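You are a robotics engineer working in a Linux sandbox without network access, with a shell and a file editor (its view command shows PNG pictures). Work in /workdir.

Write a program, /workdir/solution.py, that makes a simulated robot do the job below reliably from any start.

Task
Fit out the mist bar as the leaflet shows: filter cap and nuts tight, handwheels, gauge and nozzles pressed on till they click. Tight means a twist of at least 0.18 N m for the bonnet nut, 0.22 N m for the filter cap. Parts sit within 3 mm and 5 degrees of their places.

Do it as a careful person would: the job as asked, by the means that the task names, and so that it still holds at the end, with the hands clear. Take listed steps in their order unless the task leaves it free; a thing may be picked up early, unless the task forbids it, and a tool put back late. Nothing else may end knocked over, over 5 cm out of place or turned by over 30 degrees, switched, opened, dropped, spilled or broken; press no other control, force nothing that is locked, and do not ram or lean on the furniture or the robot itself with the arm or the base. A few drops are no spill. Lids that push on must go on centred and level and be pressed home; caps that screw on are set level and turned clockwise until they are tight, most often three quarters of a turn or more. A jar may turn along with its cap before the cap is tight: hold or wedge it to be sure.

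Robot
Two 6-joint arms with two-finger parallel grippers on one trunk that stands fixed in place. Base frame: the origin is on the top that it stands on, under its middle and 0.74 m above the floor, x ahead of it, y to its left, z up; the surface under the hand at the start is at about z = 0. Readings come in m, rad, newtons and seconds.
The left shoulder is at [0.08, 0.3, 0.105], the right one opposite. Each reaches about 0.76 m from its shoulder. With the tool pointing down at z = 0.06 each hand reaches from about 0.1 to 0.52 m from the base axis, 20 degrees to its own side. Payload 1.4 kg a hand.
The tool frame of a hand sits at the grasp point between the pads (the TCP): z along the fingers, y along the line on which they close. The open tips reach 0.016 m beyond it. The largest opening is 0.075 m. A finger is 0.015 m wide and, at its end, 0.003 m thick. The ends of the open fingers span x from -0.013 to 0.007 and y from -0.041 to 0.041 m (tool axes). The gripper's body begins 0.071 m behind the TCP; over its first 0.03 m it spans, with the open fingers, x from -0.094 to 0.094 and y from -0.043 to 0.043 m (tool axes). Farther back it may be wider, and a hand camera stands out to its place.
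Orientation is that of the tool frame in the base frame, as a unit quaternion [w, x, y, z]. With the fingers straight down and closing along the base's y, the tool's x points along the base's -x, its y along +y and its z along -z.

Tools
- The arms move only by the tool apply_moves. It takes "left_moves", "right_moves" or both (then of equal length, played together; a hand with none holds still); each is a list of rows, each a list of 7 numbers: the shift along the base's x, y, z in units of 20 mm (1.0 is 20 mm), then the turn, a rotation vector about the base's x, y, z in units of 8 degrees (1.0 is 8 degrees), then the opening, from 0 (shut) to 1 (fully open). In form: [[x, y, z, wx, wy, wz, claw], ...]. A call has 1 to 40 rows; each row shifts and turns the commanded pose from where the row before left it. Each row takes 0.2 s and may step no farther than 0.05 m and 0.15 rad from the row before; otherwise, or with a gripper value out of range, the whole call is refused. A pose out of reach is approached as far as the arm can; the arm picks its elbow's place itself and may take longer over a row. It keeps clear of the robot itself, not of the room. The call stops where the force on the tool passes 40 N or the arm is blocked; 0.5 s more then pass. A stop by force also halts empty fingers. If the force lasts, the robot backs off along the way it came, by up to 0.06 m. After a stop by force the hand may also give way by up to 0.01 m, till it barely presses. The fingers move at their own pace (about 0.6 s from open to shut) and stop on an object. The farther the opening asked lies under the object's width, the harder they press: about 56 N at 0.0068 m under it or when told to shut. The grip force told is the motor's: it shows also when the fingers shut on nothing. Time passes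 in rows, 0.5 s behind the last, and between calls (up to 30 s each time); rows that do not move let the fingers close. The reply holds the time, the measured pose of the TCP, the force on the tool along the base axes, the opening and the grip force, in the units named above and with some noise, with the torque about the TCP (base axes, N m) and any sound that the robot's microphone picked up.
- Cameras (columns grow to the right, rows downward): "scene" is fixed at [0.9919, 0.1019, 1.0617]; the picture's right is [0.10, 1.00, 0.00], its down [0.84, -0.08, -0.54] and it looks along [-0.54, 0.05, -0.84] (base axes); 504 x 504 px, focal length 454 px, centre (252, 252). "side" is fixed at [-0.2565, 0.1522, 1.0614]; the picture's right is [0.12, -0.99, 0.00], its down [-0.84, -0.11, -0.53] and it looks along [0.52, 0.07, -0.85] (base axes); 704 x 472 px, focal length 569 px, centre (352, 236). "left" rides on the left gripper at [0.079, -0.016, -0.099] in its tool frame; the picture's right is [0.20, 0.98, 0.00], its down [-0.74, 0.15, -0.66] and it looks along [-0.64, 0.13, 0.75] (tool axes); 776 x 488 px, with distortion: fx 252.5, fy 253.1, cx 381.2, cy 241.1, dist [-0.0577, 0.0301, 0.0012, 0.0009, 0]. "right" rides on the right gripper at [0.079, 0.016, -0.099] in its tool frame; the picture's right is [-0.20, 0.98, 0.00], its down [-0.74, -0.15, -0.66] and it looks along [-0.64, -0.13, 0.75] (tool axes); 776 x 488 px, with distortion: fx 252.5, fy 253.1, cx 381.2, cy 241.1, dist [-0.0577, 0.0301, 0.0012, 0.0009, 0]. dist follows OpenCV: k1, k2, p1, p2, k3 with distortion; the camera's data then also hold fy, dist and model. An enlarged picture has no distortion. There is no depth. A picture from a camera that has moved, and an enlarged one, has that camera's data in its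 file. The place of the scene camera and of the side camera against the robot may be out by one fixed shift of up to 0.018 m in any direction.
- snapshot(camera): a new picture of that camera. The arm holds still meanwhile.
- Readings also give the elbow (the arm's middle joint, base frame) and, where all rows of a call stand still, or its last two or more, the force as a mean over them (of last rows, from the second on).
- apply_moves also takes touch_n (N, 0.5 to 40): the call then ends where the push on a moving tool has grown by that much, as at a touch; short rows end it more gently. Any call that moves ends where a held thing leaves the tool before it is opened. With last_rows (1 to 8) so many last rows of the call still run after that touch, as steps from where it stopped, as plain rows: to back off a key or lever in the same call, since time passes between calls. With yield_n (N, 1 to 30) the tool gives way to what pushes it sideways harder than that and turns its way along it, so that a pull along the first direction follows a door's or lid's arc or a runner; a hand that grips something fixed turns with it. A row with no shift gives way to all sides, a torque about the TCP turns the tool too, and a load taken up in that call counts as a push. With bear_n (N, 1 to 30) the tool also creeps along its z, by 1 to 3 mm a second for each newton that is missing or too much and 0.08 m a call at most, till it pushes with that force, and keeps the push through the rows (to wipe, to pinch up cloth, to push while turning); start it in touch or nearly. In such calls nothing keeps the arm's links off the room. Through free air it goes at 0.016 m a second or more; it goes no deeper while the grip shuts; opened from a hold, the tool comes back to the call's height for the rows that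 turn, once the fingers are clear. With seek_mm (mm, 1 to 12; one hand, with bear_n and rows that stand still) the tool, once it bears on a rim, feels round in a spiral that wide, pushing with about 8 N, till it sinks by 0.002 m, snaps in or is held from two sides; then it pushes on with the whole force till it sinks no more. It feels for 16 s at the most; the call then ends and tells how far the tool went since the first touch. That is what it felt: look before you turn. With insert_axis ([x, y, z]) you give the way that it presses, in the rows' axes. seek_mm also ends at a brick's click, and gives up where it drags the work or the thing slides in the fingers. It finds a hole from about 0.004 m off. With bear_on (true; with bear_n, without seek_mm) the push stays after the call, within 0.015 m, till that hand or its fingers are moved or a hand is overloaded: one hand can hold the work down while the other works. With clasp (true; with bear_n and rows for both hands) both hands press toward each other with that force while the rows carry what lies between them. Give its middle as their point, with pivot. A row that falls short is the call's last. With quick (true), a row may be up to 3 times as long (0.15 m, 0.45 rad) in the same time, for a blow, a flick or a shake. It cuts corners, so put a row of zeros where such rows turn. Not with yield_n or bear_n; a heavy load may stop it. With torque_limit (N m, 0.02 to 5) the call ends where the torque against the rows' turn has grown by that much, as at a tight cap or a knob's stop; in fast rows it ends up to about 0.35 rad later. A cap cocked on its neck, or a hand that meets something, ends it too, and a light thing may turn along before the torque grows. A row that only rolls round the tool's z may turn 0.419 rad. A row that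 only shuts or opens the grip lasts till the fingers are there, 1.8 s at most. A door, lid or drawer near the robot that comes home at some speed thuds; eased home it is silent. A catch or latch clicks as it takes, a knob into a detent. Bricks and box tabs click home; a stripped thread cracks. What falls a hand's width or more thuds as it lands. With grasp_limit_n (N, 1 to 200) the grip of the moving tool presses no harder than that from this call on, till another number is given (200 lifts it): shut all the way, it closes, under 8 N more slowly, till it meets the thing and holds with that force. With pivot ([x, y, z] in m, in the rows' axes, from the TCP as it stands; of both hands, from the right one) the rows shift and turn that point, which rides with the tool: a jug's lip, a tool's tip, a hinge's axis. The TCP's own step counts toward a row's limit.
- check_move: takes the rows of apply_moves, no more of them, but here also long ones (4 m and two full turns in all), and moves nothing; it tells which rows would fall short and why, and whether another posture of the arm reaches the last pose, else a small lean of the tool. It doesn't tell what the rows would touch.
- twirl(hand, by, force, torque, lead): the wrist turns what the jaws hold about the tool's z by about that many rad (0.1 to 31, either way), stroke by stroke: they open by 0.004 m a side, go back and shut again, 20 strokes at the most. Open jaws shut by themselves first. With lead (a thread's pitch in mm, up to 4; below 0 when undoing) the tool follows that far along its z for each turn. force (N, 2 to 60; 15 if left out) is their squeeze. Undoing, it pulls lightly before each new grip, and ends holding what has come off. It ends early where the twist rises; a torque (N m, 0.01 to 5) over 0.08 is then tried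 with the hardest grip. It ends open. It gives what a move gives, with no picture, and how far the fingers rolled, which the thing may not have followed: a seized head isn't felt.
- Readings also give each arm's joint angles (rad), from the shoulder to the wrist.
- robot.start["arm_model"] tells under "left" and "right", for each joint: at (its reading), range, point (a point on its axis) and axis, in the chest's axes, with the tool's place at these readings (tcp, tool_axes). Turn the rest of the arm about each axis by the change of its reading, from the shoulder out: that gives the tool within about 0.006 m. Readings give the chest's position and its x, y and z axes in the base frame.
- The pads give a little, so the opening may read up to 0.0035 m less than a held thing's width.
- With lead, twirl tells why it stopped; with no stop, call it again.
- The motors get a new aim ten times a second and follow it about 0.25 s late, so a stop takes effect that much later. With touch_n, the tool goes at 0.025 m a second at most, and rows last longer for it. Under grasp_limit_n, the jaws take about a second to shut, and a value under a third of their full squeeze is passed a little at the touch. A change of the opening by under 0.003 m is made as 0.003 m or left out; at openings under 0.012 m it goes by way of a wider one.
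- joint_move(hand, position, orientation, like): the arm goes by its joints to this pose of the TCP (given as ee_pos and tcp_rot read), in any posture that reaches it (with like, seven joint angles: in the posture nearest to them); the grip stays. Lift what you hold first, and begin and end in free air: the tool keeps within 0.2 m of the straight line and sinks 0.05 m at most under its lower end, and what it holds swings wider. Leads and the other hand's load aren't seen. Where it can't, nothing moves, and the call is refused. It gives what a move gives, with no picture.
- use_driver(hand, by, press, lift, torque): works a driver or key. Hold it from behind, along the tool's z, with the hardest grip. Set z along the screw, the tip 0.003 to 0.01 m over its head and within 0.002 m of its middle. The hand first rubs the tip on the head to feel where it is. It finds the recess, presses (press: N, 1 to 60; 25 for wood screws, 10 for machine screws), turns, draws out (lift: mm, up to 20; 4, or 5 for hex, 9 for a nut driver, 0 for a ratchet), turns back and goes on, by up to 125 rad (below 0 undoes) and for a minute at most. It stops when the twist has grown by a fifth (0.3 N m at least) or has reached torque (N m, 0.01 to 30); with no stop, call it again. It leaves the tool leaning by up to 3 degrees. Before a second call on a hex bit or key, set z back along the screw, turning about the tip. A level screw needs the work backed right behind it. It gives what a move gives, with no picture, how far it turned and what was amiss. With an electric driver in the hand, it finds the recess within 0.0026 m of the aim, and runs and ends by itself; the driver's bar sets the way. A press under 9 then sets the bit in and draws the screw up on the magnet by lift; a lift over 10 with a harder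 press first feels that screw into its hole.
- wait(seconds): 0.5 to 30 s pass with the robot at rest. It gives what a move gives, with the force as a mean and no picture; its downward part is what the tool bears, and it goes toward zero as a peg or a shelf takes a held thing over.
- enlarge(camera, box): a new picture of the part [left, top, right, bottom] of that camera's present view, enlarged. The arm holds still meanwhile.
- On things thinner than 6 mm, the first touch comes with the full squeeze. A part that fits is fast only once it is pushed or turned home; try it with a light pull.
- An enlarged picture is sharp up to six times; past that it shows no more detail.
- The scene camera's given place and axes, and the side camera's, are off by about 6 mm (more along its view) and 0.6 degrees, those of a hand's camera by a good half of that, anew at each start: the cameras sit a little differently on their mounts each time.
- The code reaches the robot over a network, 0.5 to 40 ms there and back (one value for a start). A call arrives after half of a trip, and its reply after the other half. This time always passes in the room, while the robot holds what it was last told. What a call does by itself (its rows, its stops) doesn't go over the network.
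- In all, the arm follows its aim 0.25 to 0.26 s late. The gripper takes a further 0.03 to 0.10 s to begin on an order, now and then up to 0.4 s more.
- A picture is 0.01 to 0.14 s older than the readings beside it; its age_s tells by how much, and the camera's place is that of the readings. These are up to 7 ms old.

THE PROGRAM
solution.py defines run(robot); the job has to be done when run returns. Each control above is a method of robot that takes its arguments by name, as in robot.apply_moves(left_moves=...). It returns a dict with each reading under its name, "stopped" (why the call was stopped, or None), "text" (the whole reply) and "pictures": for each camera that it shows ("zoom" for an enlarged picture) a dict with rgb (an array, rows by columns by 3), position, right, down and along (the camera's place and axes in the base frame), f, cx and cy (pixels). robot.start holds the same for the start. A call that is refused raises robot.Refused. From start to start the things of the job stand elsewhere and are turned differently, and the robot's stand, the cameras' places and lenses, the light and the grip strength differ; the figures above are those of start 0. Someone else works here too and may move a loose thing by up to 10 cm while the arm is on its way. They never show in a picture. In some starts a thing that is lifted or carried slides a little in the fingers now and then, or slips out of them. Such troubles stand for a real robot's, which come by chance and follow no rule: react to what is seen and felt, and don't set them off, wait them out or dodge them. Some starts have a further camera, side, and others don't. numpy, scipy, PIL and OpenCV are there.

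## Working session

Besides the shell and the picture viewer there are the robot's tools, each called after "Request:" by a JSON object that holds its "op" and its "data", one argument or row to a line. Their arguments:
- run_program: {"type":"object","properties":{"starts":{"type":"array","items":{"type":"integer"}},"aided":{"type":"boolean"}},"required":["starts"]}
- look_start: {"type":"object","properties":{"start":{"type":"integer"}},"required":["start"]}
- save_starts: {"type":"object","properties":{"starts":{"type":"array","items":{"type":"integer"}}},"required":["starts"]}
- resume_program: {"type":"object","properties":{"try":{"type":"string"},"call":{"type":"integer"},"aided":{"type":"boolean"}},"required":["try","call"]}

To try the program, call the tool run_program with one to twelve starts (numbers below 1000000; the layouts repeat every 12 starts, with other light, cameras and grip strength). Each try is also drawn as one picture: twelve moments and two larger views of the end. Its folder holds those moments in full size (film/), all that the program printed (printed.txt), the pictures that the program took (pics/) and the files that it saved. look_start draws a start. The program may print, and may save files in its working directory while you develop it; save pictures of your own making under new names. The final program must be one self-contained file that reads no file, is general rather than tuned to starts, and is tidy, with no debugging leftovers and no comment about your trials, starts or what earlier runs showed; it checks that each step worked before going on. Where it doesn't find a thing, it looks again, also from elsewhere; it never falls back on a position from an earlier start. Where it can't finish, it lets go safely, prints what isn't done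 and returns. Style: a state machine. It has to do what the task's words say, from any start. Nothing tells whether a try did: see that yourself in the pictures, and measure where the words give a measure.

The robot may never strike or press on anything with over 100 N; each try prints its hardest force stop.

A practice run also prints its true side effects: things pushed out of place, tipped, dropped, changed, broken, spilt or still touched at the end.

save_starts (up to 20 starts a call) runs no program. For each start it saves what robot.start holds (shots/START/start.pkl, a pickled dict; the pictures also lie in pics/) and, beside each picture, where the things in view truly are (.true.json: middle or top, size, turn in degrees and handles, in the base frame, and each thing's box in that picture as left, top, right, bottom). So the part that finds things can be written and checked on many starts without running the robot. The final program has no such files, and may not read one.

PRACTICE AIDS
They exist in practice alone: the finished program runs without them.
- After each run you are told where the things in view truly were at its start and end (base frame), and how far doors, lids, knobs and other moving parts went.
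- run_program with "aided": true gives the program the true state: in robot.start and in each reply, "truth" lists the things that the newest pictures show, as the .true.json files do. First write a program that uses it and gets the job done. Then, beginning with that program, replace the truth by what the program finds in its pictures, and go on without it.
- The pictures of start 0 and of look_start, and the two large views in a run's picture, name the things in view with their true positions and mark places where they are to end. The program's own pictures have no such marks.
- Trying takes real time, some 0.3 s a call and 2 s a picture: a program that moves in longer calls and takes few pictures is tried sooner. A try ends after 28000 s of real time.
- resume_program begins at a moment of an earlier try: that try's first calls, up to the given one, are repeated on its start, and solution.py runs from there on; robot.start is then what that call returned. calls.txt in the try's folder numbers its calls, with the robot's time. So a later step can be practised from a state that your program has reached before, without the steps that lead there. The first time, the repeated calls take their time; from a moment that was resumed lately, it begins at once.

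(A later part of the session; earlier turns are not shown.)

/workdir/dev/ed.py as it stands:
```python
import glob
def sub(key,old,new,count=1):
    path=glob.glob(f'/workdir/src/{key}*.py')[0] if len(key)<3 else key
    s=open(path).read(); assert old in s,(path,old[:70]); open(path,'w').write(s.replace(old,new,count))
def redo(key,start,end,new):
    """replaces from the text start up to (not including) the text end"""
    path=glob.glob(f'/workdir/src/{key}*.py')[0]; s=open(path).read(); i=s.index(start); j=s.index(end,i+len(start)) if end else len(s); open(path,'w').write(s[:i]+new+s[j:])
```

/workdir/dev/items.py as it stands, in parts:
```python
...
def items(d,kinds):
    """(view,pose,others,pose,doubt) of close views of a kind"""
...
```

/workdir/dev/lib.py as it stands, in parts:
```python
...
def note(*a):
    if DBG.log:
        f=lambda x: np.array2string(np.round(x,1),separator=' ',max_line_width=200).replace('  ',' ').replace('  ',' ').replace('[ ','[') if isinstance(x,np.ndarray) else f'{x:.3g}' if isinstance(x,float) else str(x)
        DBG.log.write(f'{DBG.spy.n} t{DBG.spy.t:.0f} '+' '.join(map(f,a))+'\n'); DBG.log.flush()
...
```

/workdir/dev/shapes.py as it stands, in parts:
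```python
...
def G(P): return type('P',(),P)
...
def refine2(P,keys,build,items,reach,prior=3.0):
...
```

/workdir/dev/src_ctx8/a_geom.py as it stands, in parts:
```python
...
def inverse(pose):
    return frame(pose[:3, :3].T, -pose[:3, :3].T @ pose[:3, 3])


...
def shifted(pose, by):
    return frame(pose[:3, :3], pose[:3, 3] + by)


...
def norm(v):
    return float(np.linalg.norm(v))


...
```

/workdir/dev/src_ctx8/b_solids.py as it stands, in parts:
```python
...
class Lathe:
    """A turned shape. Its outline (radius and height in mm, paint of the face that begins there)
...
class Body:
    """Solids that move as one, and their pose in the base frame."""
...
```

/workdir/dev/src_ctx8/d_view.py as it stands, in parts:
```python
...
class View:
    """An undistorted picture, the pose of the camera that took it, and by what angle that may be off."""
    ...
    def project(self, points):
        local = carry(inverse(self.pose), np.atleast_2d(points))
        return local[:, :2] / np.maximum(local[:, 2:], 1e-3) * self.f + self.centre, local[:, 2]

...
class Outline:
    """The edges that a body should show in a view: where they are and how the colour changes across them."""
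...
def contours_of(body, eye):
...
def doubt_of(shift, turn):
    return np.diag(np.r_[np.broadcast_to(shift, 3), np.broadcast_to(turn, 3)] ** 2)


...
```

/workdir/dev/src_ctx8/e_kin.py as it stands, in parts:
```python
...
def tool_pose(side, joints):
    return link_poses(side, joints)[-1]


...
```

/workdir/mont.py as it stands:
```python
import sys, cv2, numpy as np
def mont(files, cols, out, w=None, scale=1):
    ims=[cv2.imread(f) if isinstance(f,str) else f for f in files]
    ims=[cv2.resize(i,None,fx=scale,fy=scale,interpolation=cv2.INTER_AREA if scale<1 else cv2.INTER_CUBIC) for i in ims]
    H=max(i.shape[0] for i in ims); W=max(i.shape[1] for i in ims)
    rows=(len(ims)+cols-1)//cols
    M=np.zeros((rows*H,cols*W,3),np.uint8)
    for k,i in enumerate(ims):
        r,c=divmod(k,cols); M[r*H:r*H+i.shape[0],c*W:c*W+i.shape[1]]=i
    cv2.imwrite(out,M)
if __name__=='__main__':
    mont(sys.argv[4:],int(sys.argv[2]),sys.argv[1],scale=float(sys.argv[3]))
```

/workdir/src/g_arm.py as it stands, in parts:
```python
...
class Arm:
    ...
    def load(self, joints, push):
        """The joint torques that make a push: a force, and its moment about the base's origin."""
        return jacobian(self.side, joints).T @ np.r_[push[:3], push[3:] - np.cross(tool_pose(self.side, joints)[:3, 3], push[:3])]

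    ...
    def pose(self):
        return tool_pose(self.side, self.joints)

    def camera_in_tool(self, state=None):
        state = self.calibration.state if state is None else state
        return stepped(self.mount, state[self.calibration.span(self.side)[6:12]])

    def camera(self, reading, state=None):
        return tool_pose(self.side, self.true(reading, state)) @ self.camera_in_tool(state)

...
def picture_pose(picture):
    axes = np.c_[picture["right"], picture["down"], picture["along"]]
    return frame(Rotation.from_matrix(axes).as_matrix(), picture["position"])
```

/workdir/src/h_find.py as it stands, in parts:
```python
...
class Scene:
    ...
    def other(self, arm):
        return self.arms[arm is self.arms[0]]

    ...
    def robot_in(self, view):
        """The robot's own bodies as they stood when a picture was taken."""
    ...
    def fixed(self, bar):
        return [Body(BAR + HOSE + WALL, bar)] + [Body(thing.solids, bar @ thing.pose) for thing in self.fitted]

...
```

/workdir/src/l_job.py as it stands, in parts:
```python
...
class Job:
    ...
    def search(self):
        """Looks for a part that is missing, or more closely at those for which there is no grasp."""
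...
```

View /workdir/v/m.png

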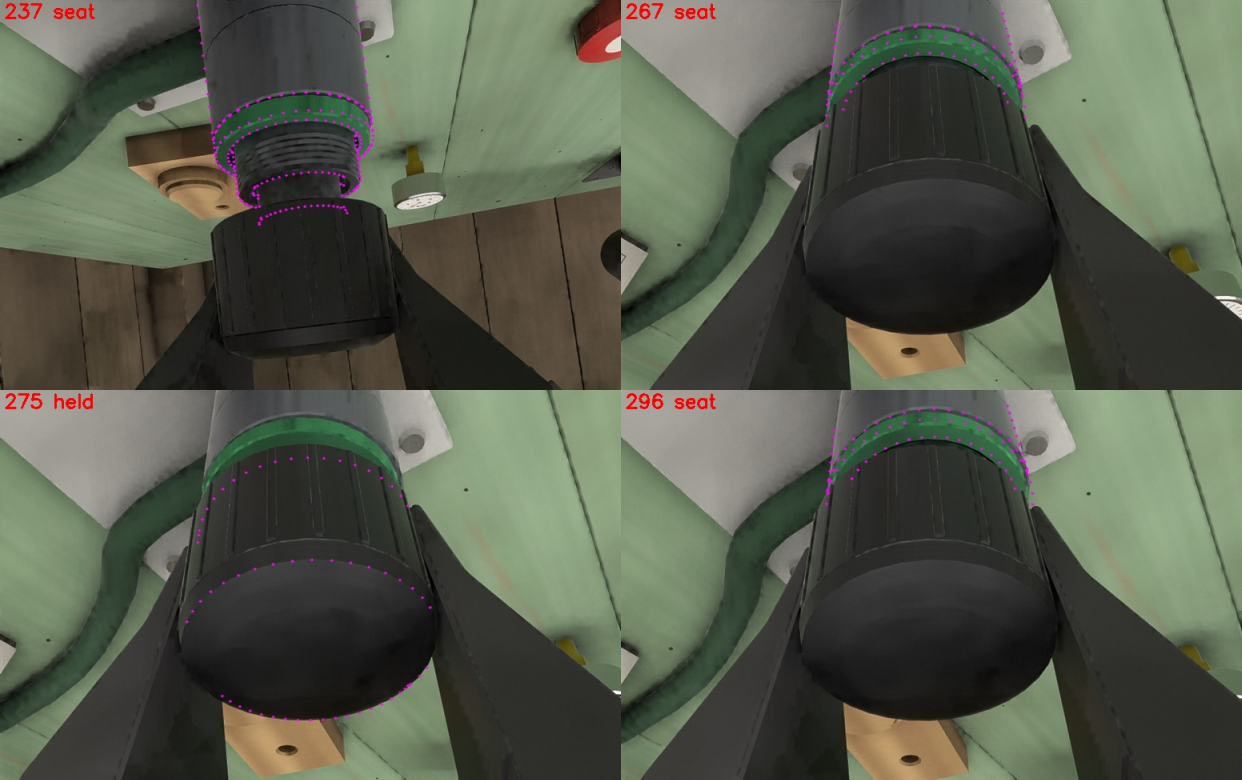

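```bash
cd /workdir; cat dev/items.py dev/t42.py; cat src/d_view.py | sed -n 1,150p
```

```text
from sv import *
import re
def items(d,kinds):
    """(view,pose,others,pose,doubt) of close views of a kind"""
    L,sc,V=load(d); out=[]
    for f in sorted(glob.glob(f'/workdir/runs/{d}/c*.pkl')):
        n,name=re.match(r'.*c(\d+)_(\w+).pkl',f).groups(); n=int(n)
        if name not in('bring','enter','lay_ring','reach','reach_ring','choose'): continue
        try: job,_,_=ckpt.load(f,Fake)
        except Exception: continue
        if not job.move or job.move.thing.kind not in kinds: continue
        s=job.scene; th=job.move.thing; c=[v for v in V if v.tag=='zoom' and n-2<v.e['n']<=n]
        if not c: continue
        v=c[-1]; v.arm=s.arms[v.e['side']=='right']; v.pose=v.arm.camera(v.reading)
        if name in('enter','lay_ring','choose'): v.pose=inverse(job.slip)@v.pose
        o=s.robot_in(v); held=v.arm.held
        if held: M=v.pose@inverse(v.arm.camera_in_tool())@held.in_tool; o=o[:-1]+s.fixed(s.bar)+s.loose
        elif name=='choose':
            if th not in s.fitted: continue
            M=s.bar@th.pose; o+=s.fixed(s.bar)[:-1]
        else: M=th.pose; o+=s.fixed(s.bar)+[t for t in s.loose if t is not th]
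        fit=Fit(v,Body(th.solids,M),o,doubt_of(2*MM,1.5*DEG),3*MM); v.note=f'{n} {name} {fit.match:.2f}'
        out.append([v,fit.pose,o,M,doubt_of(2.5*MM,1.5*DEG),th.kind])
    return out
def crop(it,S=None,size=300,dots=True):
    v,M,others=it[:3]; o=Outline(v,Body(S or it[5].solids,M),others,9.0); off,clear=o.search(v,3); o.good=(clear>.3)&(abs(off)<1.2); im=overlay(v,[o]) if dots else bgr(v); c=(o.pixels.max(0)+o.pixels.min(0))/2; r=np.ptp(o.pixels,axis=0).max()/2+20
    im=cv2.resize(cv2.getRectSubPix(im,(int(2*r),int(2*r)),tuple(map(float,c))),(size,size),interpolation=cv2.INTER_AREA); cv2.putText(im,v.note,(2,12),0,.45,(0,0,255)); return im
if __name__=='__main__':
    I=items('034_start6',(BLUE,ORANGE,CAP,GAUGE,RING)); print([(i[5].name[-4:],i[0].note) for i in I])
    mont([crop(i,size=270) for i in I if not i[0].note.split()[1].startswith('reach') or i[5] in(BLUE,ORANGE)][:20],5,'/workdir/v/m.png')
from items import *
from shapes import refine2,G
def noz(P):
    g=G(P); return [Lathe([(0,0,'black'),(g.p-1,0),(g.p,1),(g.p,g.f0),(g.fr,g.f0),(g.fr,g.f1),(g.s,g.f2),(g.s,g.h0,'blue'),(g.hr,g.h0),(g.hr,g.h1),(g.tr,g.h2),(g.t,g.h2,'brass'),(g.t,80),(0,80)])]
def ring(P):
    g=G(P); return [Lathe([(g.i+g.d,0,'green side'),(g.r-g.c,0),(g.r,g.c),(g.r,6-g.c,'green'),(g.r-g.c,6),(g.i+g.d,6),(g.i,6-g.d,'green side'),(g.i,g.d),(g.i+g.d,0)])]
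def cap(P):
    g=G(P); return [Lathe([(22,0,'black'),(g.r,0),(g.r,g.a,'black top'),(g.t,g.h),(0,g.h)])]
def nut(P):
    g=G(P); return [Lathe([(13,0,'black'),(g.r,0),(g.r,g.a,'black top'),(g.t,16),(g.i,16,'black'),(g.i,12),(13,12),(13,0)])]
def wheel(P):
    g=G(P); return [Lathe([(6,0,'red side'),(g.r,0),(g.r,g.a,'red'),(g.t,g.e),(g.i,g.e,'white'),(g.i,15),(0,15)])]
def gauge(P):
    g=G(P); return [Lathe([(0,0,'brass'),(g.p-1,0),(g.p,1),(g.p,g.a),(g.x,g.a),(g.x,g.b,'chrome'),(g.r,g.b),(g.r,g.e,'grey'),(g.d,g.h,'white'),(0,g.h)])]
J=[((BLUE,),noz,dict(p=5,f0=14,fr=8,f1=18,f2=20,s=5.9,h0=59.7,hr=10,h1=72.5,tr=5,h2=78,t=2.1),'hr'),
((RING,),ring,dict(i=22,r=27.5,c=.8,d=.5),'r'),((CAP,),cap,dict(r=27.2,a=33,t=25.5,h=35),'r'),((NUT,),nut,dict(r=18.1,a=14.5,t=16.8,i=6.6),'r'),
((WHEEL,),wheel,dict(r=19,a=12.5,t=17.5,e=14.3,i=8),'r'),((GAUGE,),gauge,dict(p=4.9,a=15,x=7.9,b=29.4,r=20.8,e=45.3,d=18.5,h=46.7),'r')]
I=items('034_start6',[j[0][0] for j in J]); C=[]
for kinds,b,P,fix in J:
    its=[i for i in I if i[5] in kinds and float(i[0].note.split()[-1])>.54]
    its2=[i[:5] for i in its]
    for reach in(1.5,1,.7,.5): r=refine2(P,[k for k in P if k!=fix],b,its2,reach)
    for i,k in zip(its,its2): i[1]=k[1]
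    print(kinds[0].name,len(its),{k:round(v,1) for k,v in P.items()},r[0],max(r[1].values()))
    C+=[crop(i,b(P),230) for i in its[1::max(1,len(its)//3)][:3]]
mont(C,6,'/workdir/v/m.png')


# ---------------------------------------------------------------- pictures

class View:
    """An undistorted picture, the pose of the camera that took it, and by what angle that may be off."""

    def __init__(self, picture, pose):
        self.picture = picture
        self.height, self.width = picture["rgb"].shape[:2]
        self.f, self.centre = picture["f"], np.array([picture["cx"], picture["cy"]]) - 0.5
        self.pose, self.waver, self.slip = pose, 0.002, np.eye(4)

    def rgb(self):
        return self.picture["rgb"].astype(np.float32)

    def project(self, points):
        local = carry(inverse(self.pose), np.atleast_2d(points))
        return local[:, :2] / np.maximum(local[:, 2:], 1e-3) * self.f + self.centre, local[:, 2]

    def rays(self, pixels):
        local = np.c_[(np.atleast_2d(pixels) - self.centre) / self.f, np.ones(len(np.atleast_2d(pixels)))]
        return local / np.linalg.norm(local, axis=1)[:, None] @ self.pose[:3, :3].T

    def on_level(self, pixels, height):
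        rays = self.rays(pixels)
        return self.pose[:3, 3] + rays * ((height - self.pose[2, 3]) / np.minimum(rays[:, 2], -1e-3))[:, None]

    def shows(self, pixels, rim=3):
        return ((pixels > rim) & (pixels < np.array([self.width, self.height]) - 1 - rim)).all(-1)

    def read(self, pixels, image=None):
        grid = pixels.reshape(len(pixels), -1, 2).astype(np.float32)
        found = cv2.remap(self.rgb if image is None else image, grid, None, cv2.INTER_LINEAR, borderMode=cv2.BORDER_REPLICATE)
        return found.reshape(*pixels.shape[:-1], -1)

    def cast(self, pixels, bodies):
        """Distance, paint and number of the body that each pixel should show (-1 for the table)."""
        rays, eye = self.rays(pixels), self.pose[:3, 3]
        run = np.where(rays[:, 2] < -0.02, -eye[2] / np.minimum(rays[:, 2], -0.02), 9.0)
        paint, owner = np.where(run < 9, PAINT["table"], PAINT["unknown"]), np.full(len(rays), -1)
        for number, body in enumerate(bodies):
            for solid in body.solids:
                pose = body.pose @ solid.pose
                toward = carry(pose, solid.middle) - eye
                near = np.flatnonzero(rays @ toward >= math.sqrt(max(toward @ toward - solid.reach ** 2, 0)) - (norm(toward) < solid.reach))
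                if len(near):
                    far, painted = solid.hit((eye - pose[:3, 3]) @ pose[:3, :3], rays[near] @ pose[:3, :3])
                    first = far < run[near] + 8 * MM * (owner[near] < 0)
                    near = near[first]
                    run[near], paint[near], owner[near] = far[first], painted[first], number
        return run, paint, owner


def hues_of(rgb):
    """The hue of each pixel, once the table's colour has been brought to its usual one."""
    r, g, b = np.moveaxis(rgb, -1, 0)
    table = (g > 1.05 * r) & (g > 1.05 * b) & (b > 0.6 * g) & (g > 70)
    tone = np.median(rgb[table][::7], 0) if table.mean() > 0.04 else np.array([143, 168, 134])
    h, s, v = np.moveaxis(cv2.cvtColor((rgb * ([152, 180, 143] / tone)).astype(np.float32), cv2.COLOR_RGB2HSV), -1, 0)
    rules = [("green", (h > 105) & (h < 175) & (s > 0.36) & (v > 40)), ("table", (h > 72) & (h < 160) & (s > 0.1) & (v > 60)),
             ("blue", (h > 200) & (h < 245) & (s > 0.42) & (v > 70)), ("red", ((h > 340) | (h < 11)) & (s > 0.35) & (v > 60)),
             ("orange", (h < 32) & (s > 0.55) & (v > 60)), ("yellow", (h < 72) & (s > 0.55) & (v > 50)),
             ("wood", (h < 50) & (s > 0.25) & (v > 70)), ("yellow", (h < 72) & (s > 0.3) & (v > 70)), ("dark", v < 115), ("grey", v < 185)]
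    return np.select([rule for _, rule in rules], [HUES.index(hue) for hue, _ in rules], HUES.index("white"))


class Backdrop:
    """The hues of a view beside what the bodies known so far should show there."""

    GRAIN = 3

    def __init__(self, view, bodies):
        self.view, self.hues = view, hues_of(view.rgb)
        columns, rows = (np.arange(-(-size // self.GRAIN)) * self.GRAIN + 1.0 for size in (view.width, view.height))
        self.pixels = np.stack(np.meshgrid(columns, rows), -1)
        self.far, self.paint, _ = (a.reshape(self.pixels.shape[:2]) for a in view.cast(self.pixels.reshape(-1, 2), bodies))

    def add(self, body, kind):
        (middle,), (depth,) = self.view.project(carry(body.pose, kind.middle))
        size = 2.5 * kind.reach * self.view.f / max(depth - kind.reach, 1e-3)
        near = np.nonzero((np.abs(self.pixels - middle) < size).all(-1))
        if len(near[0]):
            far, paint, owner = self.view.cast(self.pixels[near], [body])
            first = (owner == 0) & (far < self.far[near] + 5 * MM)
            near = tuple(index[first] for index in near)
            self.far[near], self.paint[near] = far[first], paint[first]

    def rate(self, skin, poses):
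        """For each pose of a skin: how much better it would explain the picture (as an area), how well its hues agree
        (up to 1), and which share of it is in sight."""
        eye = self.view.pose[:3, 3]
        local = np.einsum("nji,nj->ni", poses[:, :3, :3], eye - poses[:, :3, 3])
        far = np.linalg.norm(local[:, None] - skin.points, axis=-1)
        area = np.maximum(local @ skin.faces.T - (skin.points * skin.faces).sum(1), 0) / far
        points = skin.points @ np.swapaxes(poses[:, :3, :3], 1, 2) + poses[:, None, :3, 3]
        pixels, depth = self.view.project(points.reshape(-1, 3))
        shown = (self.view.shows(pixels, 0) & (depth > 0.02)).reshape(area.shape)
        u, v = np.moveaxis(np.where(shown[..., None], pixels.reshape(*area.shape, 2) + 0.5, 0).astype(int), -1, 0)
        cell, hues = (v // self.GRAIN, u // self.GRAIN), self.hues[v, u]
        seen = area * (shown & (far < self.far[cell] + 8 * MM))
        agree = (seen * LIKENESS[skin.paint, hues]).sum(1)
        gain = (agree - (seen * LIKENESS[self.paint[cell], hues]).sum(1)) / 2
        return gain, agree / (seen.sum(1) + 1e-12), seen.sum(1) / (area.sum(1) + 1e-12)

    def area(self, skin, pose):
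        toward = unit((self.view.pose[:3, 3] - carry(pose, skin.points[0])) @ pose[:3, :3])
        return np.maximum(skin.faces @ toward, 0).sum()

    def slide(self, skin, pose, reach, turn=0.0, about=(0, 0, 0)):
        """Slides and turns a pose on its level to where it explains the picture best."""
        moves = np.array(list(itertools.product((0, -1, 1, -2, 2), (0, -1, 1, -2, 2), (0, -1, 1) if turn else (0,)))) / [2, 2, 1]
        for share in (1, 0.5, 0.25, 0.12):
            rots, pivot = turns(2, moves[:, 2] * turn * share), carry(pose, about)
            poses = frames(rots, pivot - rots @ pivot + moves * [1, 1, 0] * reach * share) @ pose
            pose = poses[np.argmax(self.rate(skin, poses)[0])]
        return pose

    def spots(self, hue, least):
        """The pixel, the half width and the place of each unexplained spot of a hue that is at least that wide."""
        strange = (LIKENESS[self.paint, hue] < 0).astype(np.uint8)
        strange = cv2.erode(strange, np.ones((2, 2), np.uint8)).repeat(self.GRAIN, 0).repeat(self.GRAIN, 1)
        mask = ((self.hues == hue) & strange[:self.view.height, :self.view.width]).astype(np.uint8)
        inside = cv2.distanceTransform(cv2.morphologyEx(mask, cv2.MORPH_CLOSE, np.ones((3, 3), np.uint8)), cv2.DIST_L2, 3)
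        count, labels, boxes, _ = cv2.connectedComponentsWithStats((inside > 1).astype(np.uint8))
        for label in range(1, count):
            left, top, width, height = boxes[label, :4]
            box = np.s_[top:top + height, left:left + width]
            v, u = np.add(np.unravel_index(np.argmax(inside[box] * (labels[box] == label)), (height, width)), (top, left))
            far = self.far[v // self.GRAIN, u // self.GRAIN]
            place = self.view.pose[:3, 3] + self.view.rays([u, v])[0] * far
            size = inside[v, u] * self.view.project(place)[1][0] / self.view.f
            if size > least and far < 0.75:
                yield np.array([u, v], float), size, place


class Outline:
    """The edges that a body should show in a view: where they are and how the colour changes across them."""

    def __init__(self, view, body, others, spacing=5.0):
        points, tangents = contours_of(body, view.pose[:3, 3])
        pixels, depth = view.project(points)
        along = view.project(points + tangents * 0.1)[0] - pixels
        length = np.maximum(np.linalg.norm(along, axis=1), 1e-9)
        stride = np.clip(np.round(spacing / (10 * length)), 1, 6).astype(int)
        index = np.flatnonzero(view.shows(pixels) & (depth > 0.02) & (np.arange(len(points)) % stride == 0))
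        across = along[index, ::-1] * [1, -1] / length[index, None]
        run, paint, owner = view.cast(np.r_[pixels[index] - 0.7 * across, pixels[index] + 0.7 * across], [body] + others)
        run, paint, owner = run.reshape(2, -1), paint.reshape(2, -1), owner.reshape(2, -1)
```

```bash
cd /workdir; ls runs/036_start6/pics | tail -8; cat runs/036_start6/pics/$(ls runs/036_start6/pics | grep json | tail -1); ls runs/036_start6/c02[2-7]*; sed -n 150,260p src/d_view.py; sed -n '/^PAINTS\|^PAINT/,/^class/p' src/b_solids.py | head -40
```

```text
332_zoom.json
332_zoom.png
334_zoom.json
334_zoom.png
336_zoom.json
336_zoom.png
344_zoom.json
344_zoom.png
{"position": [0.3104, -0.1415, 0.1938], "right": [-0.8891, 0.4576, 0.0102], "down": [0.3152, 0.5959, 0.7387], "along": [0.332, 0.66, -0.6739], "f": 712.8, "cx": 372.3, "cy": 276.7, "age_s": 0.043}runs/036_start6/c0221_aim.pkl
runs/036_start6/c0222_reach.pkl
runs/036_start6/c0223_grasp.pkl
runs/036_start6/c0226_bring.pkl
runs/036_start6/c0228_align.pkl
runs/036_start6/c0238_bring.pkl
runs/036_start6/c0238_set_aside.pkl
runs/036_start6/c0239_put_down.pkl
runs/036_start6/c0240_bring.pkl
runs/036_start6/c0241_put_down.pkl
runs/036_start6/c0254_approach.pkl
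runs/036_start6/c0254_choose.pkl
runs/036_start6/c0255_aim.pkl
runs/036_start6/c0258_reach.pkl
runs/036_start6/c0259_grasp.pkl
runs/036_start6/c0262_bring.pkl
runs/036_start6/c0264_align.pkl
runs/036_start6/c0267_enter.pkl
runs/036_start6/c0276_align.pkl
runs/036_start6/c0277_enter.pkl
        run, paint, owner = run.reshape(2, -1), paint.reshape(2, -1), owner.reshape(2, -1)
        far = np.linalg.norm(points[index] - view.pose[:3, 3], axis=1)
        slack = 1.5 * MM + 3 * far / view.f
        seen = (owner == 0).any(0) & ((run > far - slack - 4 * MM * (owner == 0)) | (owner < 0)).all(0)
        change = PALETTE[paint[1]] - PALETTE[paint[0]]
        keep = seen & (np.linalg.norm(change, axis=1) > 35) & (paint != PAINT["unknown"]).all(0)
        self.index, self.across, self.change, self.paint = index[keep], across[keep], change[keep], paint[:, keep]
        self.points, self.pixels = points[self.index], pixels[self.index]
        self.weight = np.minimum(10 * length[self.index] * stride[self.index] / spacing, 1.0)

    def response(self, before, after):
        """How well a step between two colours agrees with the change expected at each point (0 to 1)."""
        shape = (len(self.change),) + (1,) * (before.ndim - 2) + (3,)
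        expected = self.change.reshape(shape)
        size = np.linalg.norm(expected, axis=-1)
        step = after - before
        agree = np.maximum((step * expected).sum(-1) / size, 0)
        return agree ** 3 / np.maximum((step * step).sum(-1), 1) / size

    def best_shift(self, view, reach):
        """The shift in the picture, within a reach in pixels, at which the outline as a whole fits best."""
        step = max(1.0, reach / 12)
        image = cv2.GaussianBlur(view.rgb, (0, 0), 0.7 * step)
        span = np.arange(-12, 13) * step
        shifts = np.stack(np.meshgrid(span, span), -1).reshape(-1, 2)
        shifts = shifts[np.linalg.norm(shifts, axis=1) <= reach]
        at, across = self.pixels[:, None] + shifts, self.across[:, None] * (1 + step)
        fit = np.minimum(self.response(view.read(at - across, image), view.read(at + across, image)), 0.6)
        return shifts[np.argmax(self.weight @ fit * (1 - 0.15 * (shifts ** 2).sum(1) / reach ** 2))]

    def search(self, view, reach):
        """How far across the outline the picture's edge lies at each point, and how clear it is."""
        span = np.arange(-math.ceil(reach) - 2, math.ceil(reach) + 3)
        at = self.pixels[:, None] + self.across[:, None] * span[:, None]
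        side = self.across[:, None, ::-1] * [1, -1]
        line = (view.read(at) + view.read(at + side) + view.read(at - side)) / 3
        fit = self.response(line[:, :-2], line[:, 2:])
        inner = fit[:, 1:-1]
        peaks = np.where((inner >= fit[:, :-2]) & (inner > fit[:, 2:]), np.minimum(inner, 0.5), 0)
        best = np.argmax(peaks * np.exp(-0.5 * (span[2:-2] / reach) ** 2), axis=1)
        rows = np.arange(len(best))
        a, b, c = fit[rows, best], fit[rows, best + 1], fit[rows, best + 2]
        offset = span[2:-2][best] + np.clip(0.5 * (a - c) / np.minimum(a - 2 * b + c, -1e-6), -0.5, 0.5)
        return offset, np.clip((peaks[rows, best] - 0.06) / 0.14, 0, 1)


def contours_of(body, eye):
    points, tangents = [], []
    for solid in body.solids:
        pose = body.pose @ solid.pose
        p, t = solid.contours((eye - pose[:3, 3]) @ pose[:3, :3])
        points.append(carry(pose, p))
        tangents.append(t @ pose[:3, :3].T)
    return np.concatenate(points), np.concatenate(tangents)


class Fit:
    """Moves a body till its outline lies on the picture's edges. `doubt` is the covariance of its
    pose beforehand (shift, then turn about its origin). Gives the pose, the share of the outline
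    that was found (`match`) and what the picture alone tells about the pose (`knowledge`, an
    information matrix, and `evidence`, its product with the step from the pose beforehand)."""

    def __init__(self, view, body, others, doubt, reach, guess=None):
        self.pose, self.match, self.points, self.knowledge = body.pose, 0.0, 0, np.zeros((6, 6))
        self.evidence = np.zeros(6)
        moving, firmness = Body(body.solids, body.pose if guess is None else guess), np.linalg.inv(doubt)
        outline = Outline(view, moving, others)
        if len(outline.index) < 8:
            return
        scale = view.f / np.median(view.project(outline.points)[1])
        pixels = max(reach * scale, 2.0)
        if pixels > 5:
            offset = outline.across @ outline.best_shift(view, pixels)
            self.solve(view, moving, body.pose, firmness, outline, offset, outline.weight, 2.0)
            pixels = max(pixels / 2.5, 4.0)
        for size in (pixels, pixels * 0.7, max(pixels * 0.4, 2.5), 2.5, 2.0):
            outline = Outline(view, moving, others)
            if len(outline.index) < 8:
                return
            offset, clear = outline.search(view, size)
            left = self.solve(view, moving, body.pose, firmness, outline, offset, clear * outline.weight, max(size / 3, 0.7))
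        good = clear * (np.abs(left) < max(1.2, 0.5 * MM * scale))
        self.pose, self.points = moving.pose, float(outline.weight @ good)
        self.match = self.points / outline.weight.sum()
        self.outline, self.left, self.clear = outline, left, clear

    def solve(self, view, moving, start, firmness, outline, offset, weight, spread):
        pixels, depth = view.project(outline.points)
        pull = np.c_[outline.across, -((pixels - view.centre) * outline.across).sum(1) / view.f]
        pull = pull * (view.f / depth)[:, None] @ view.pose[:3, :3].T
        slope = np.c_[pull, np.cross(outline.points - moving.pose[:3, 3], pull)]
        done, step = step_between(start, moving.pose), np.zeros(6)
        trust = weight / max(1.0, math.sqrt(weight.sum() / 20)) / max(spread, 0.15 * MM * view.f / np.median(depth)) ** 2
        for _ in range(5):
            robust = trust / (1 + ((offset - slope @ step) / spread) ** 2) ** 1.5
            self.knowledge = slope.T @ (slope * robust[:, None])
            step = np.linalg.solve(self.knowledge + firmness, slope.T @ (robust * offset) - firmness @ done)
        self.evidence = (self.knowledge + firmness) @ (done + step)
        moving.pose = stepped(moving.pose, step)
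        return offset - slope @ step


def doubt_of(shift, turn):
    return np.diag(np.r_[np.broadcast_to(shift, 3), np.broadcast_to(turn, 3)] ** 2)


def doubt_about(axes, body, shift, turn):
    """The doubt of a body's pose that may shift along the axes of some frame and turn about them."""
    rot = axes[:3, :3]
    spread = np.block([[rot, np.cross(rot.T, body[:3, 3] - axes[:3, 3]).T], [np.zeros((3, 3)), rot]])
    return spread @ doubt_of(shift, turn) @ spread.T
PAINT = {name: i for i, name in enumerate(COLOURS)}
PALETTE = np.array([colour for colour, _ in COLOURS.values()], float)
LIKENESS = np.array([[1 if hue in hues.split() else -1 if hue == "table" else -0.6 for hue in HUES] for _, hues in COLOURS.values()])


class Lathe:
```

```bash
cd /workdir; sed -n '/^COLOURS/,/^PAINT/p' src/b_solids.py; cat > dev/pv.py <<'EOF'
"""Views of a run from its pics/ folder and checkpoints: at(run, n) -> job, view (the picture taken at call n)"""
from t23 import *
import json,re,glob
from mont import mont
def job_at(run,n,after=True):
    fs=sorted(glob.glob(f'/workdir/runs/{run}/c*.pkl')); ns=[int(re.search(r'c(\d+)_',f).group(1)) for f in fs]
    k=min(m for m in ns if m>=n) if after else max(m for m in ns if m<=n)
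    return ckpt.load([f for f,m in zip(fs,ns) if m==k][0],Fake)[0]
def pic_near(run,pose):
    best=None
    for f in sorted(glob.glob(f'/workdir/runs/{run}/pics/*_zoom.json')):
        j=json.load(open(f)); d=norm(np.array(j['position'])-pose[:3,3])+.1*norm(np.array(j['along'])-pose[:3,2])
        if best is None or d<best[0]-1e-9: best=(d,f,j)
    return best
def pics_of(run): return sorted(glob.glob(f'/workdir/runs/{run}/pics/*_zoom.png'))
def at(run,n):
    """the checkpoint must be at the same posture as the picture"""
    job=job_at(run,n); arm=job.move.arm; sc=job.scene
    shot_=cv2.resize(cv2.imread(sorted(glob.glob(f'/workdir/runs/{run}/s{n:04d}_*.jpg'))[0]),(97,61),interpolation=cv2.INTER_AREA).astype(float)
    raw=tool_pose(arm.side,arm.read)@arm.mount; c=[]
    for f in pics_of(run):
        j=json.load(open(f[:-3]+'json'))
        if norm(np.array(j['position'])-raw[:3,3])<.004: c.append((np.abs(cv2.resize(cv2.imread(f),(97,61),interpolation=cv2.INTER_AREA)-shot_).mean(),f,j))
    _,f,j=min(c,key=lambda x:x[0]); j['rgb']=cv2.imread(f)[:,:,::-1]
    v=View(j,arm.camera(arm.read+arm.play)); v.arm,v.reading,v.gap,v.zoom=arm,arm.read+arm.play,arm.gap,j['f']/253; v.other_joints=sc.other(arm).joints; v.note=str(n)
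    return job,v
def draw(v,bodies,others=(),gamma=1.,scale=1,all_=False):
    im=(255*(v.picture['rgb'][:,:,::-1]/255.)**gamma).astype(np.uint8); im=cv2.resize(im,None,fx=scale,fy=scale,interpolation=cv2.INTER_CUBIC)
    for b in bodies:
        px=v.project(contours_of(b,v.pose[:3,3])[0])[0] if all_ else Outline(v,b,list(others),7.0).pixels
        for p in px: cv2.circle(im,tuple(int(x) for x in ((p+.5)*scale-.5)*8),7,(255,0,255),-1,cv2.LINE_AA,3)
    cv2.putText(im,v.note,(4,16),0,.6,(0,0,255),2); return im
EOF
cat > dev/t50.py <<'EOF'
from pv import *
ims=[]
for run,n in (('036_start6',237),('036_start6',262),('036_start6',267),('036_start6',258)):
    job,v=at(run,n); a=job.move.arm
    M=v.pose@inverse(a.camera_in_tool())@a.held.in_tool if a.held else job.move.thing.pose
    ims.append(draw(v,[Body(CAP.solids,M)],gamma=.5,all_=True))
mont(ims,2,'/workdir/v/m.png')
EOF
cd dev; python t50.py
```

```text
COLOURS = {  # each paint's usual colour, and the hues that it may show
    "table": ((145, 180, 150), "table"), "plate": ((170, 175, 185), "white grey dark"), "grey": ((100, 108, 120), "grey dark"),
    "bore": ((48, 50, 60), "dark grey"), "black": ((48, 52, 53), "dark"), "black top": ((78, 78, 86), "dark grey"),
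    "rubber": ((25, 25, 28), "dark grey"), "finger": ((62, 64, 68), " ".join(HUES)), "white": ((220, 224, 230), "white grey"),
    "paper": ((225, 225, 220), "white grey dark red blue orange"), "steel": ((185, 185, 182), "white grey dark"),
    "mesh": ((125, 132, 138), "grey white dark"), "chrome": ((115, 135, 115), "table grey dark white"),
    "wood": ((205, 165, 120), "wood"), "wood side": ((125, 100, 65), "wood dark yellow"),
    "hose": ((45, 85, 60), "dark table green"), "green": ((60, 170, 110), "green"), "green side": ((25, 95, 55), "green dark"),
    "red": ((220, 65, 65), "red"), "red side": ((140, 45, 35), "red orange"),
    "blue": ((50, 105, 220), "blue"), "blue bore": ((25, 60, 140), "blue dark"),
    "orange": ((228, 120, 50), "orange wood"), "orange bore": ((150, 60, 15), "orange dark"),
    "brass": ((175, 135, 20), "yellow"), "brass bore": ((85, 70, 15), "yellow dark"), "yellow": ((205, 180, 45), "yellow"),
    "unknown": ((0, 0, 0), " ".join(HUES)),
}
PAINT = {name: i for i, name in enumerate(COLOURS)}Traceback (most recent call last):
  File "/workdir/dev/t50.py", line 4, in <module>
    job,v=at(run,n); a=job.move.arm
          ~~^^^^^^^
  File "/workdir/dev/pv.py", line 24, in at
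    _,f,j=min(c,key=lambda x:x[0]); j['rgb']=cv2.imread(f)[:,:,::-1]
          ~~~^^^^^^^^^^^^^^^^^^^^^
ValueError: min() iterable argument is empty
```

```bash
cd /workdir/dev; python - <<'EOF'
from ed import *
sub('/workdir/dev/pv.py',"<.004: c.append","<.04: c.append")
sub('/workdir/dev/pv.py',"v=View(j,arm.camera(arm.read+arm.play));","v=View(j,arm.camera(arm.read+arm.play)@(inverse(raw)@picture_pose(j) if norm(np.array(j['position'])-raw[:3,3])>.001 else np.eye(4)));")
EOF
python t50.py
```

```text
(no output)
```

View /workdir/v/m.png

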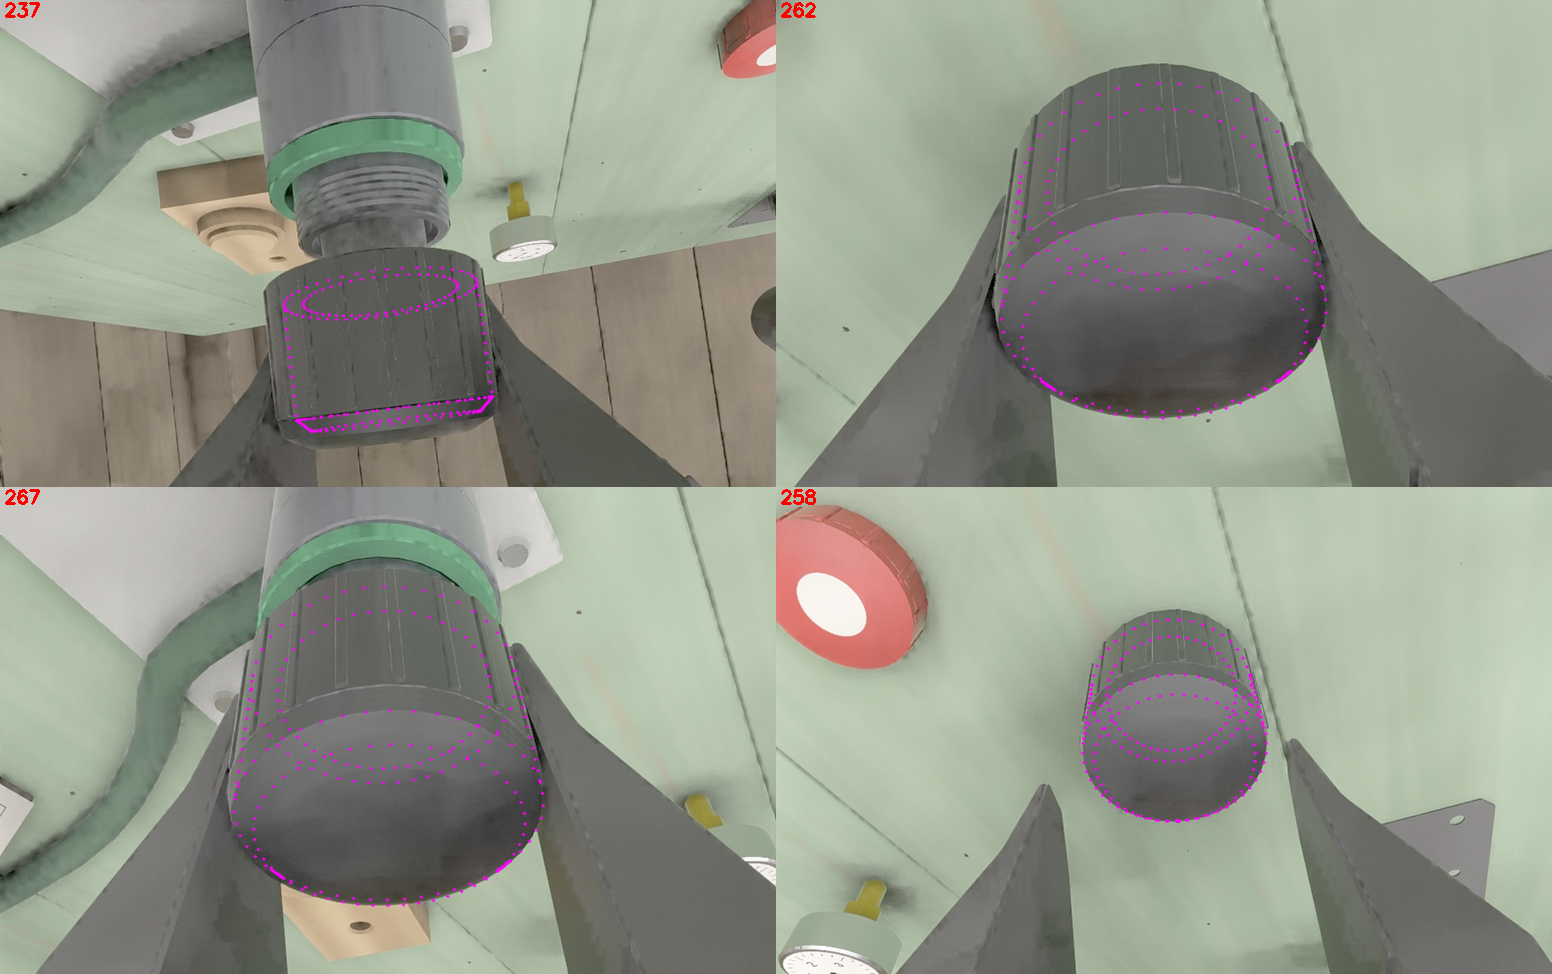

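```bash
cd /workdir/dev; sed -n '/^def refine2/,/^def \|^if /p' shapes.py | head -40; cat > t51.py <<'EOF'
from pv import *
from shapes import refine2,G
def cap(P):
    g=G(P); return [Lathe([(22,0,'black'),(g.r,0),(g.r,g.a),(g.t,g.h,'black top'),(0,g.h)])]
P=dict(r=27.2,a=32.5,t=24.5,h=36.5)
I=[]
for run in ('036_start6','036_start4','036_start0'):
    ns=[]
    for l in open(f'/workdir/runs/{run}/log.txt'):
        w=l.split()
        if len(w)>3 and w[2]=='>' and w[3] in('bring','reach','enter') and int(w[0])<270: ns.append(int(w[0]))
    for n in sorted(set(ns)):
        if not glob.glob(f'/workdir/runs/{run}/s{n:04d}_*.jpg'): continue
        job=job_at(run,n)
        if job.move.thing.kind is not CAP: continue
        job,v=at(run,n); a=job.move.arm; s=job.scene; o=s.robot_in(v)
        if a.held:
            v.pose=inverse(job.slip)@v.pose; o=s.robot_in(v); M=v.pose@inverse(a.camera_in_tool())@a.held.in_tool; o=o[:-1]+s.fixed(s.bar)+s.loose
        else: M=job.move.thing.pose; o+=s.fixed(s.bar)
        f=max((Fit(v,Body(cap(P),shifted(M,dz*MM*UP)),o,doubt_of(2*MM,1.5*DEG),4*MM) for dz in(0,-3,-5)),key=lambda f:f.match)
        v.note=f'{run[-1]} {n} {f.match:.2f}'; I.append([v,f.pose,o,f.pose,doubt_of(2.5*MM,1.5*DEG),bool(a.held)])
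print([i[0].note for i in I])
its=[i[:5] for i in I if float(i[0].note.split()[-1])>.45]
for reach in(2,1.5,1,.7,.5): r=refine2(P,['a','t','h'],cap,its,reach); print({k:round(v,1) for k,v in P.items()},r[0])
for i,it in zip([i for i in I if float(i[0].note.split()[-1])>.45],its):
    if not i[5]: print(i[0].note,it[1][:3,3]*1e3)
mont([draw(it[0],[Body(cap(P),it[1])],gamma=.5,all_=True,scale=.66) for it in its[:9]],3,'/workdir/v/m.png')
EOF
python t51.py
```

```text
def refine2(P,keys,build,items,reach,prior=3.0):
    nk=len(keys); A=[];b=[];W=[]; S0=build(P); Sd=[build({**P,k:P[k]+0.01}) for k in keys]; n=nk+6*len(items); H0=np.zeros((n,n)); g0=np.zeros(n); H0[:nk,:nk]=np.eye(nk)/prior**2
    for i,(v,M,others,M0,doubt) in enumerate(items):
        gi=nk+6*i; F=np.linalg.inv(doubt); H0[gi:gi+6,gi:gi+6]=F; g0[gi:gi+6]=-F@step_between(M0,M)
        o=Outline(v,Body(S0,M),others,4.0)
        if len(o.index)<10: continue
        sc=v.f/np.median(v.project(o.points)[1]); off,clear=o.search(v,max(2,reach*MM*sc)); J=np.zeros((len(off),n)); eye=v.pose[:3,3]; n0=len(contours_of(Body(S0,M),eye)[0])
        for k in range(nk):
            pts=contours_of(Body(Sd[k],M),eye)[0]
            if len(pts)!=n0: continue
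            dp=pts[o.index]-o.points; dp[np.linalg.norm(dp,axis=1)>1e-4]=0; J[:,k]=((v.project(o.points+dp)[0]-o.pixels)*o.across).sum(1)/0.01
        for k in range(6):
            s=np.zeros(6); s[k]=1e-5; J[:,gi+k]=((v.project(carry(stepped(M,s)@inverse(M),o.points))[0]-o.pixels)*o.across).sum(1)/1e-5
        A.append(J);b.append(off);W.append(clear*o.weight*.3)
    A=np.concatenate(A);b=np.concatenate(b);W=np.concatenate(W); x=np.zeros(n)
    for sp in (4,3,2,1.5,1,1,1):
        w=W/(1+((b-A@x)/sp)**2)**1.5; H=A.T@(A*w[:,None])+H0; x=np.linalg.solve(H,A.T@(w*b)+g0)
    for k,d in zip(keys,x): P[k]=round(float(P[k]+d),3)
    for i,it in enumerate(items): it[1]=stepped(it[1],x[nk+6*i:][:6])
    r=b-A@x; return 'in %.2f med %.2f'%((W*(abs(r)<1)).sum()/len(W)/.3,np.median(abs(r[W>.15]))),dict(zip(keys,np.sqrt(np.diag(np.linalg.inv(H)))[:nk].round(2).tolist()))
def crop(it,S,size=300):
['6 222 0.35', '6 226 0.64', '6 240 0.97', '6 258 0.64', '6 262 0.62', '6 267 0.51', '4 138 0.70', '4 142 0.64', '4 147 0.60', '0 155 0.59', '0 159 0.71', '0 166 0.79']
{'r': 27.2, 'a': 33.4, 't': 25.5, 'h': 36.0} in 0.56 med 0.48
{'r': 27.2, 'a': 33.4, 't': 25.7, 'h': 35.6} in 0.58 med 0.44
{'r': 27.2, 'a': 33.4, 't': 25.7, 'h': 35.5} in 0.59 med 0.43
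{'r': 27.2, 'a': 33.5, 't': 25.8, 'h': 35.4} in 0.61 med 0.36
{'r': 27.2, 'a': 33.6, 't': 25.8, 'h': 35.4} in 0.62 med 0.33
6 258 0.64 [131.5066 110.5953   3.9258]
4 138 0.70 [347.8406 147.6145  -1.257 ]
0 155 0.59 [684.7754 387.9462   1.7572]
```

View /workdir/v/m.png

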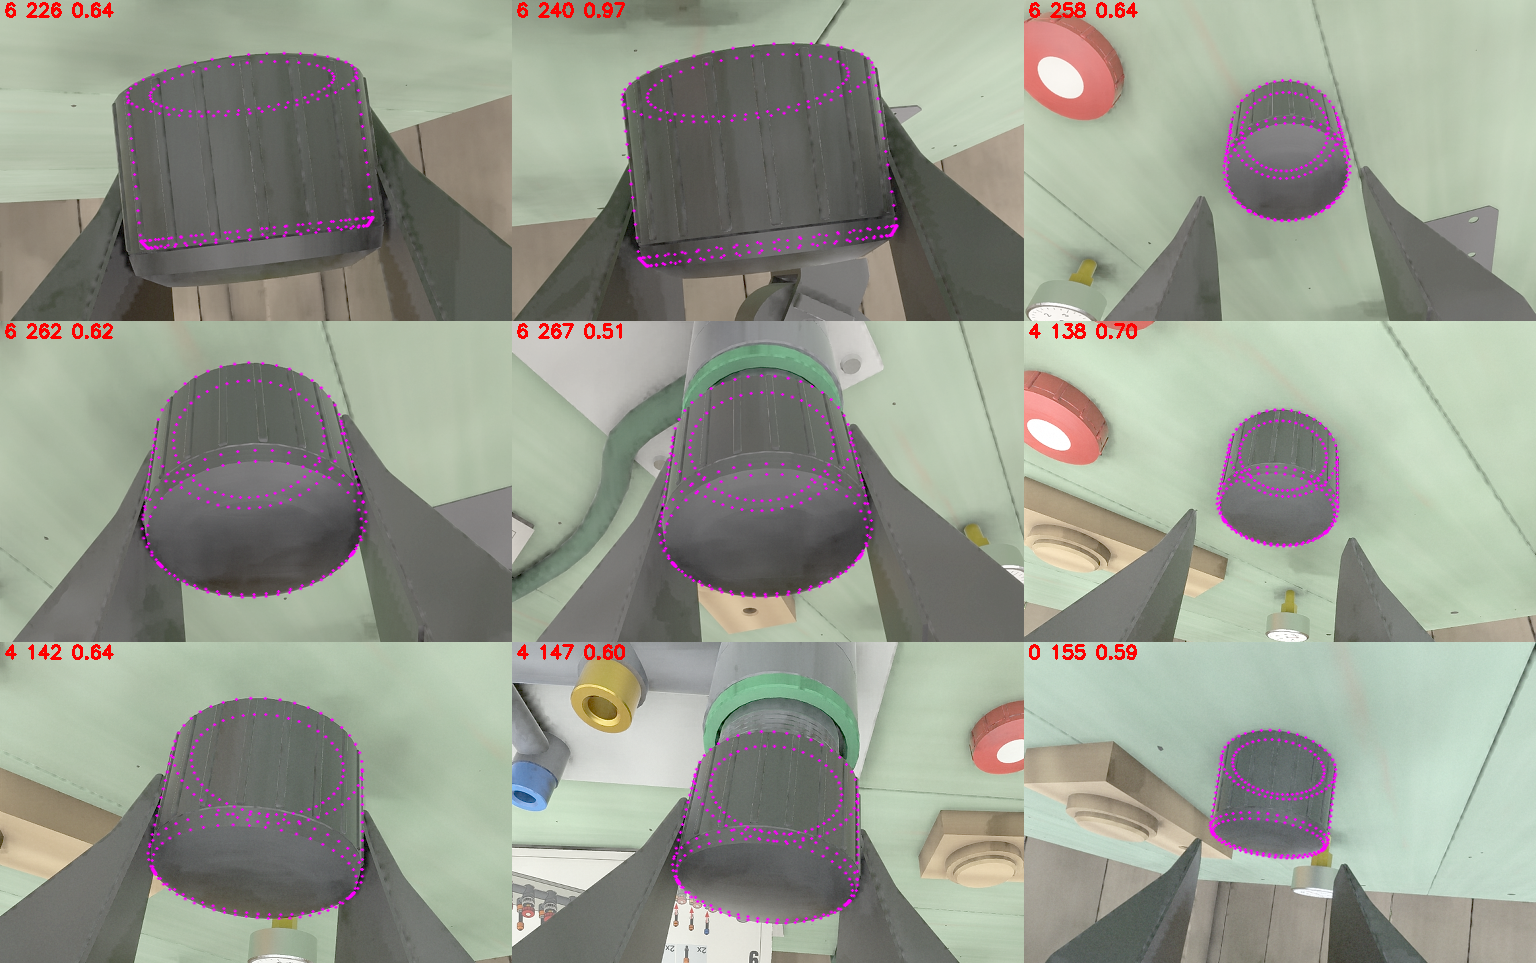

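```bash
cd /workdir/dev; cat > t52.py <<'EOF'
from pv import *
ims=[]
for run,n in (('036_start6',226),('036_start6',240)):
    job,v=at(run,n); a=job.move.arm
    ims.append(draw(v,[],gamma=.45))
    M=inverse(a.camera_in_tool())@a.held.in_tool; print(n,np.round(M,3),a.gap)
mont(ims,2,'/workdir/v/m.png')
EOF
python t52.py
```

```text
226 [[ 0.144  0.979  0.146 -0.   ]
 [ 0.055 -0.155  0.986 -0.025]
 [ 0.988 -0.134 -0.077  0.138]
 [ 0.     0.     0.     1.   ]] 0.0519
240 [[ 0.144  0.983  0.113 -0.001]
 [ 0.053 -0.121  0.991 -0.025]
 [ 0.988 -0.137 -0.069  0.127]
 [ 0.     0.     0.     1.   ]] 0.0519
```

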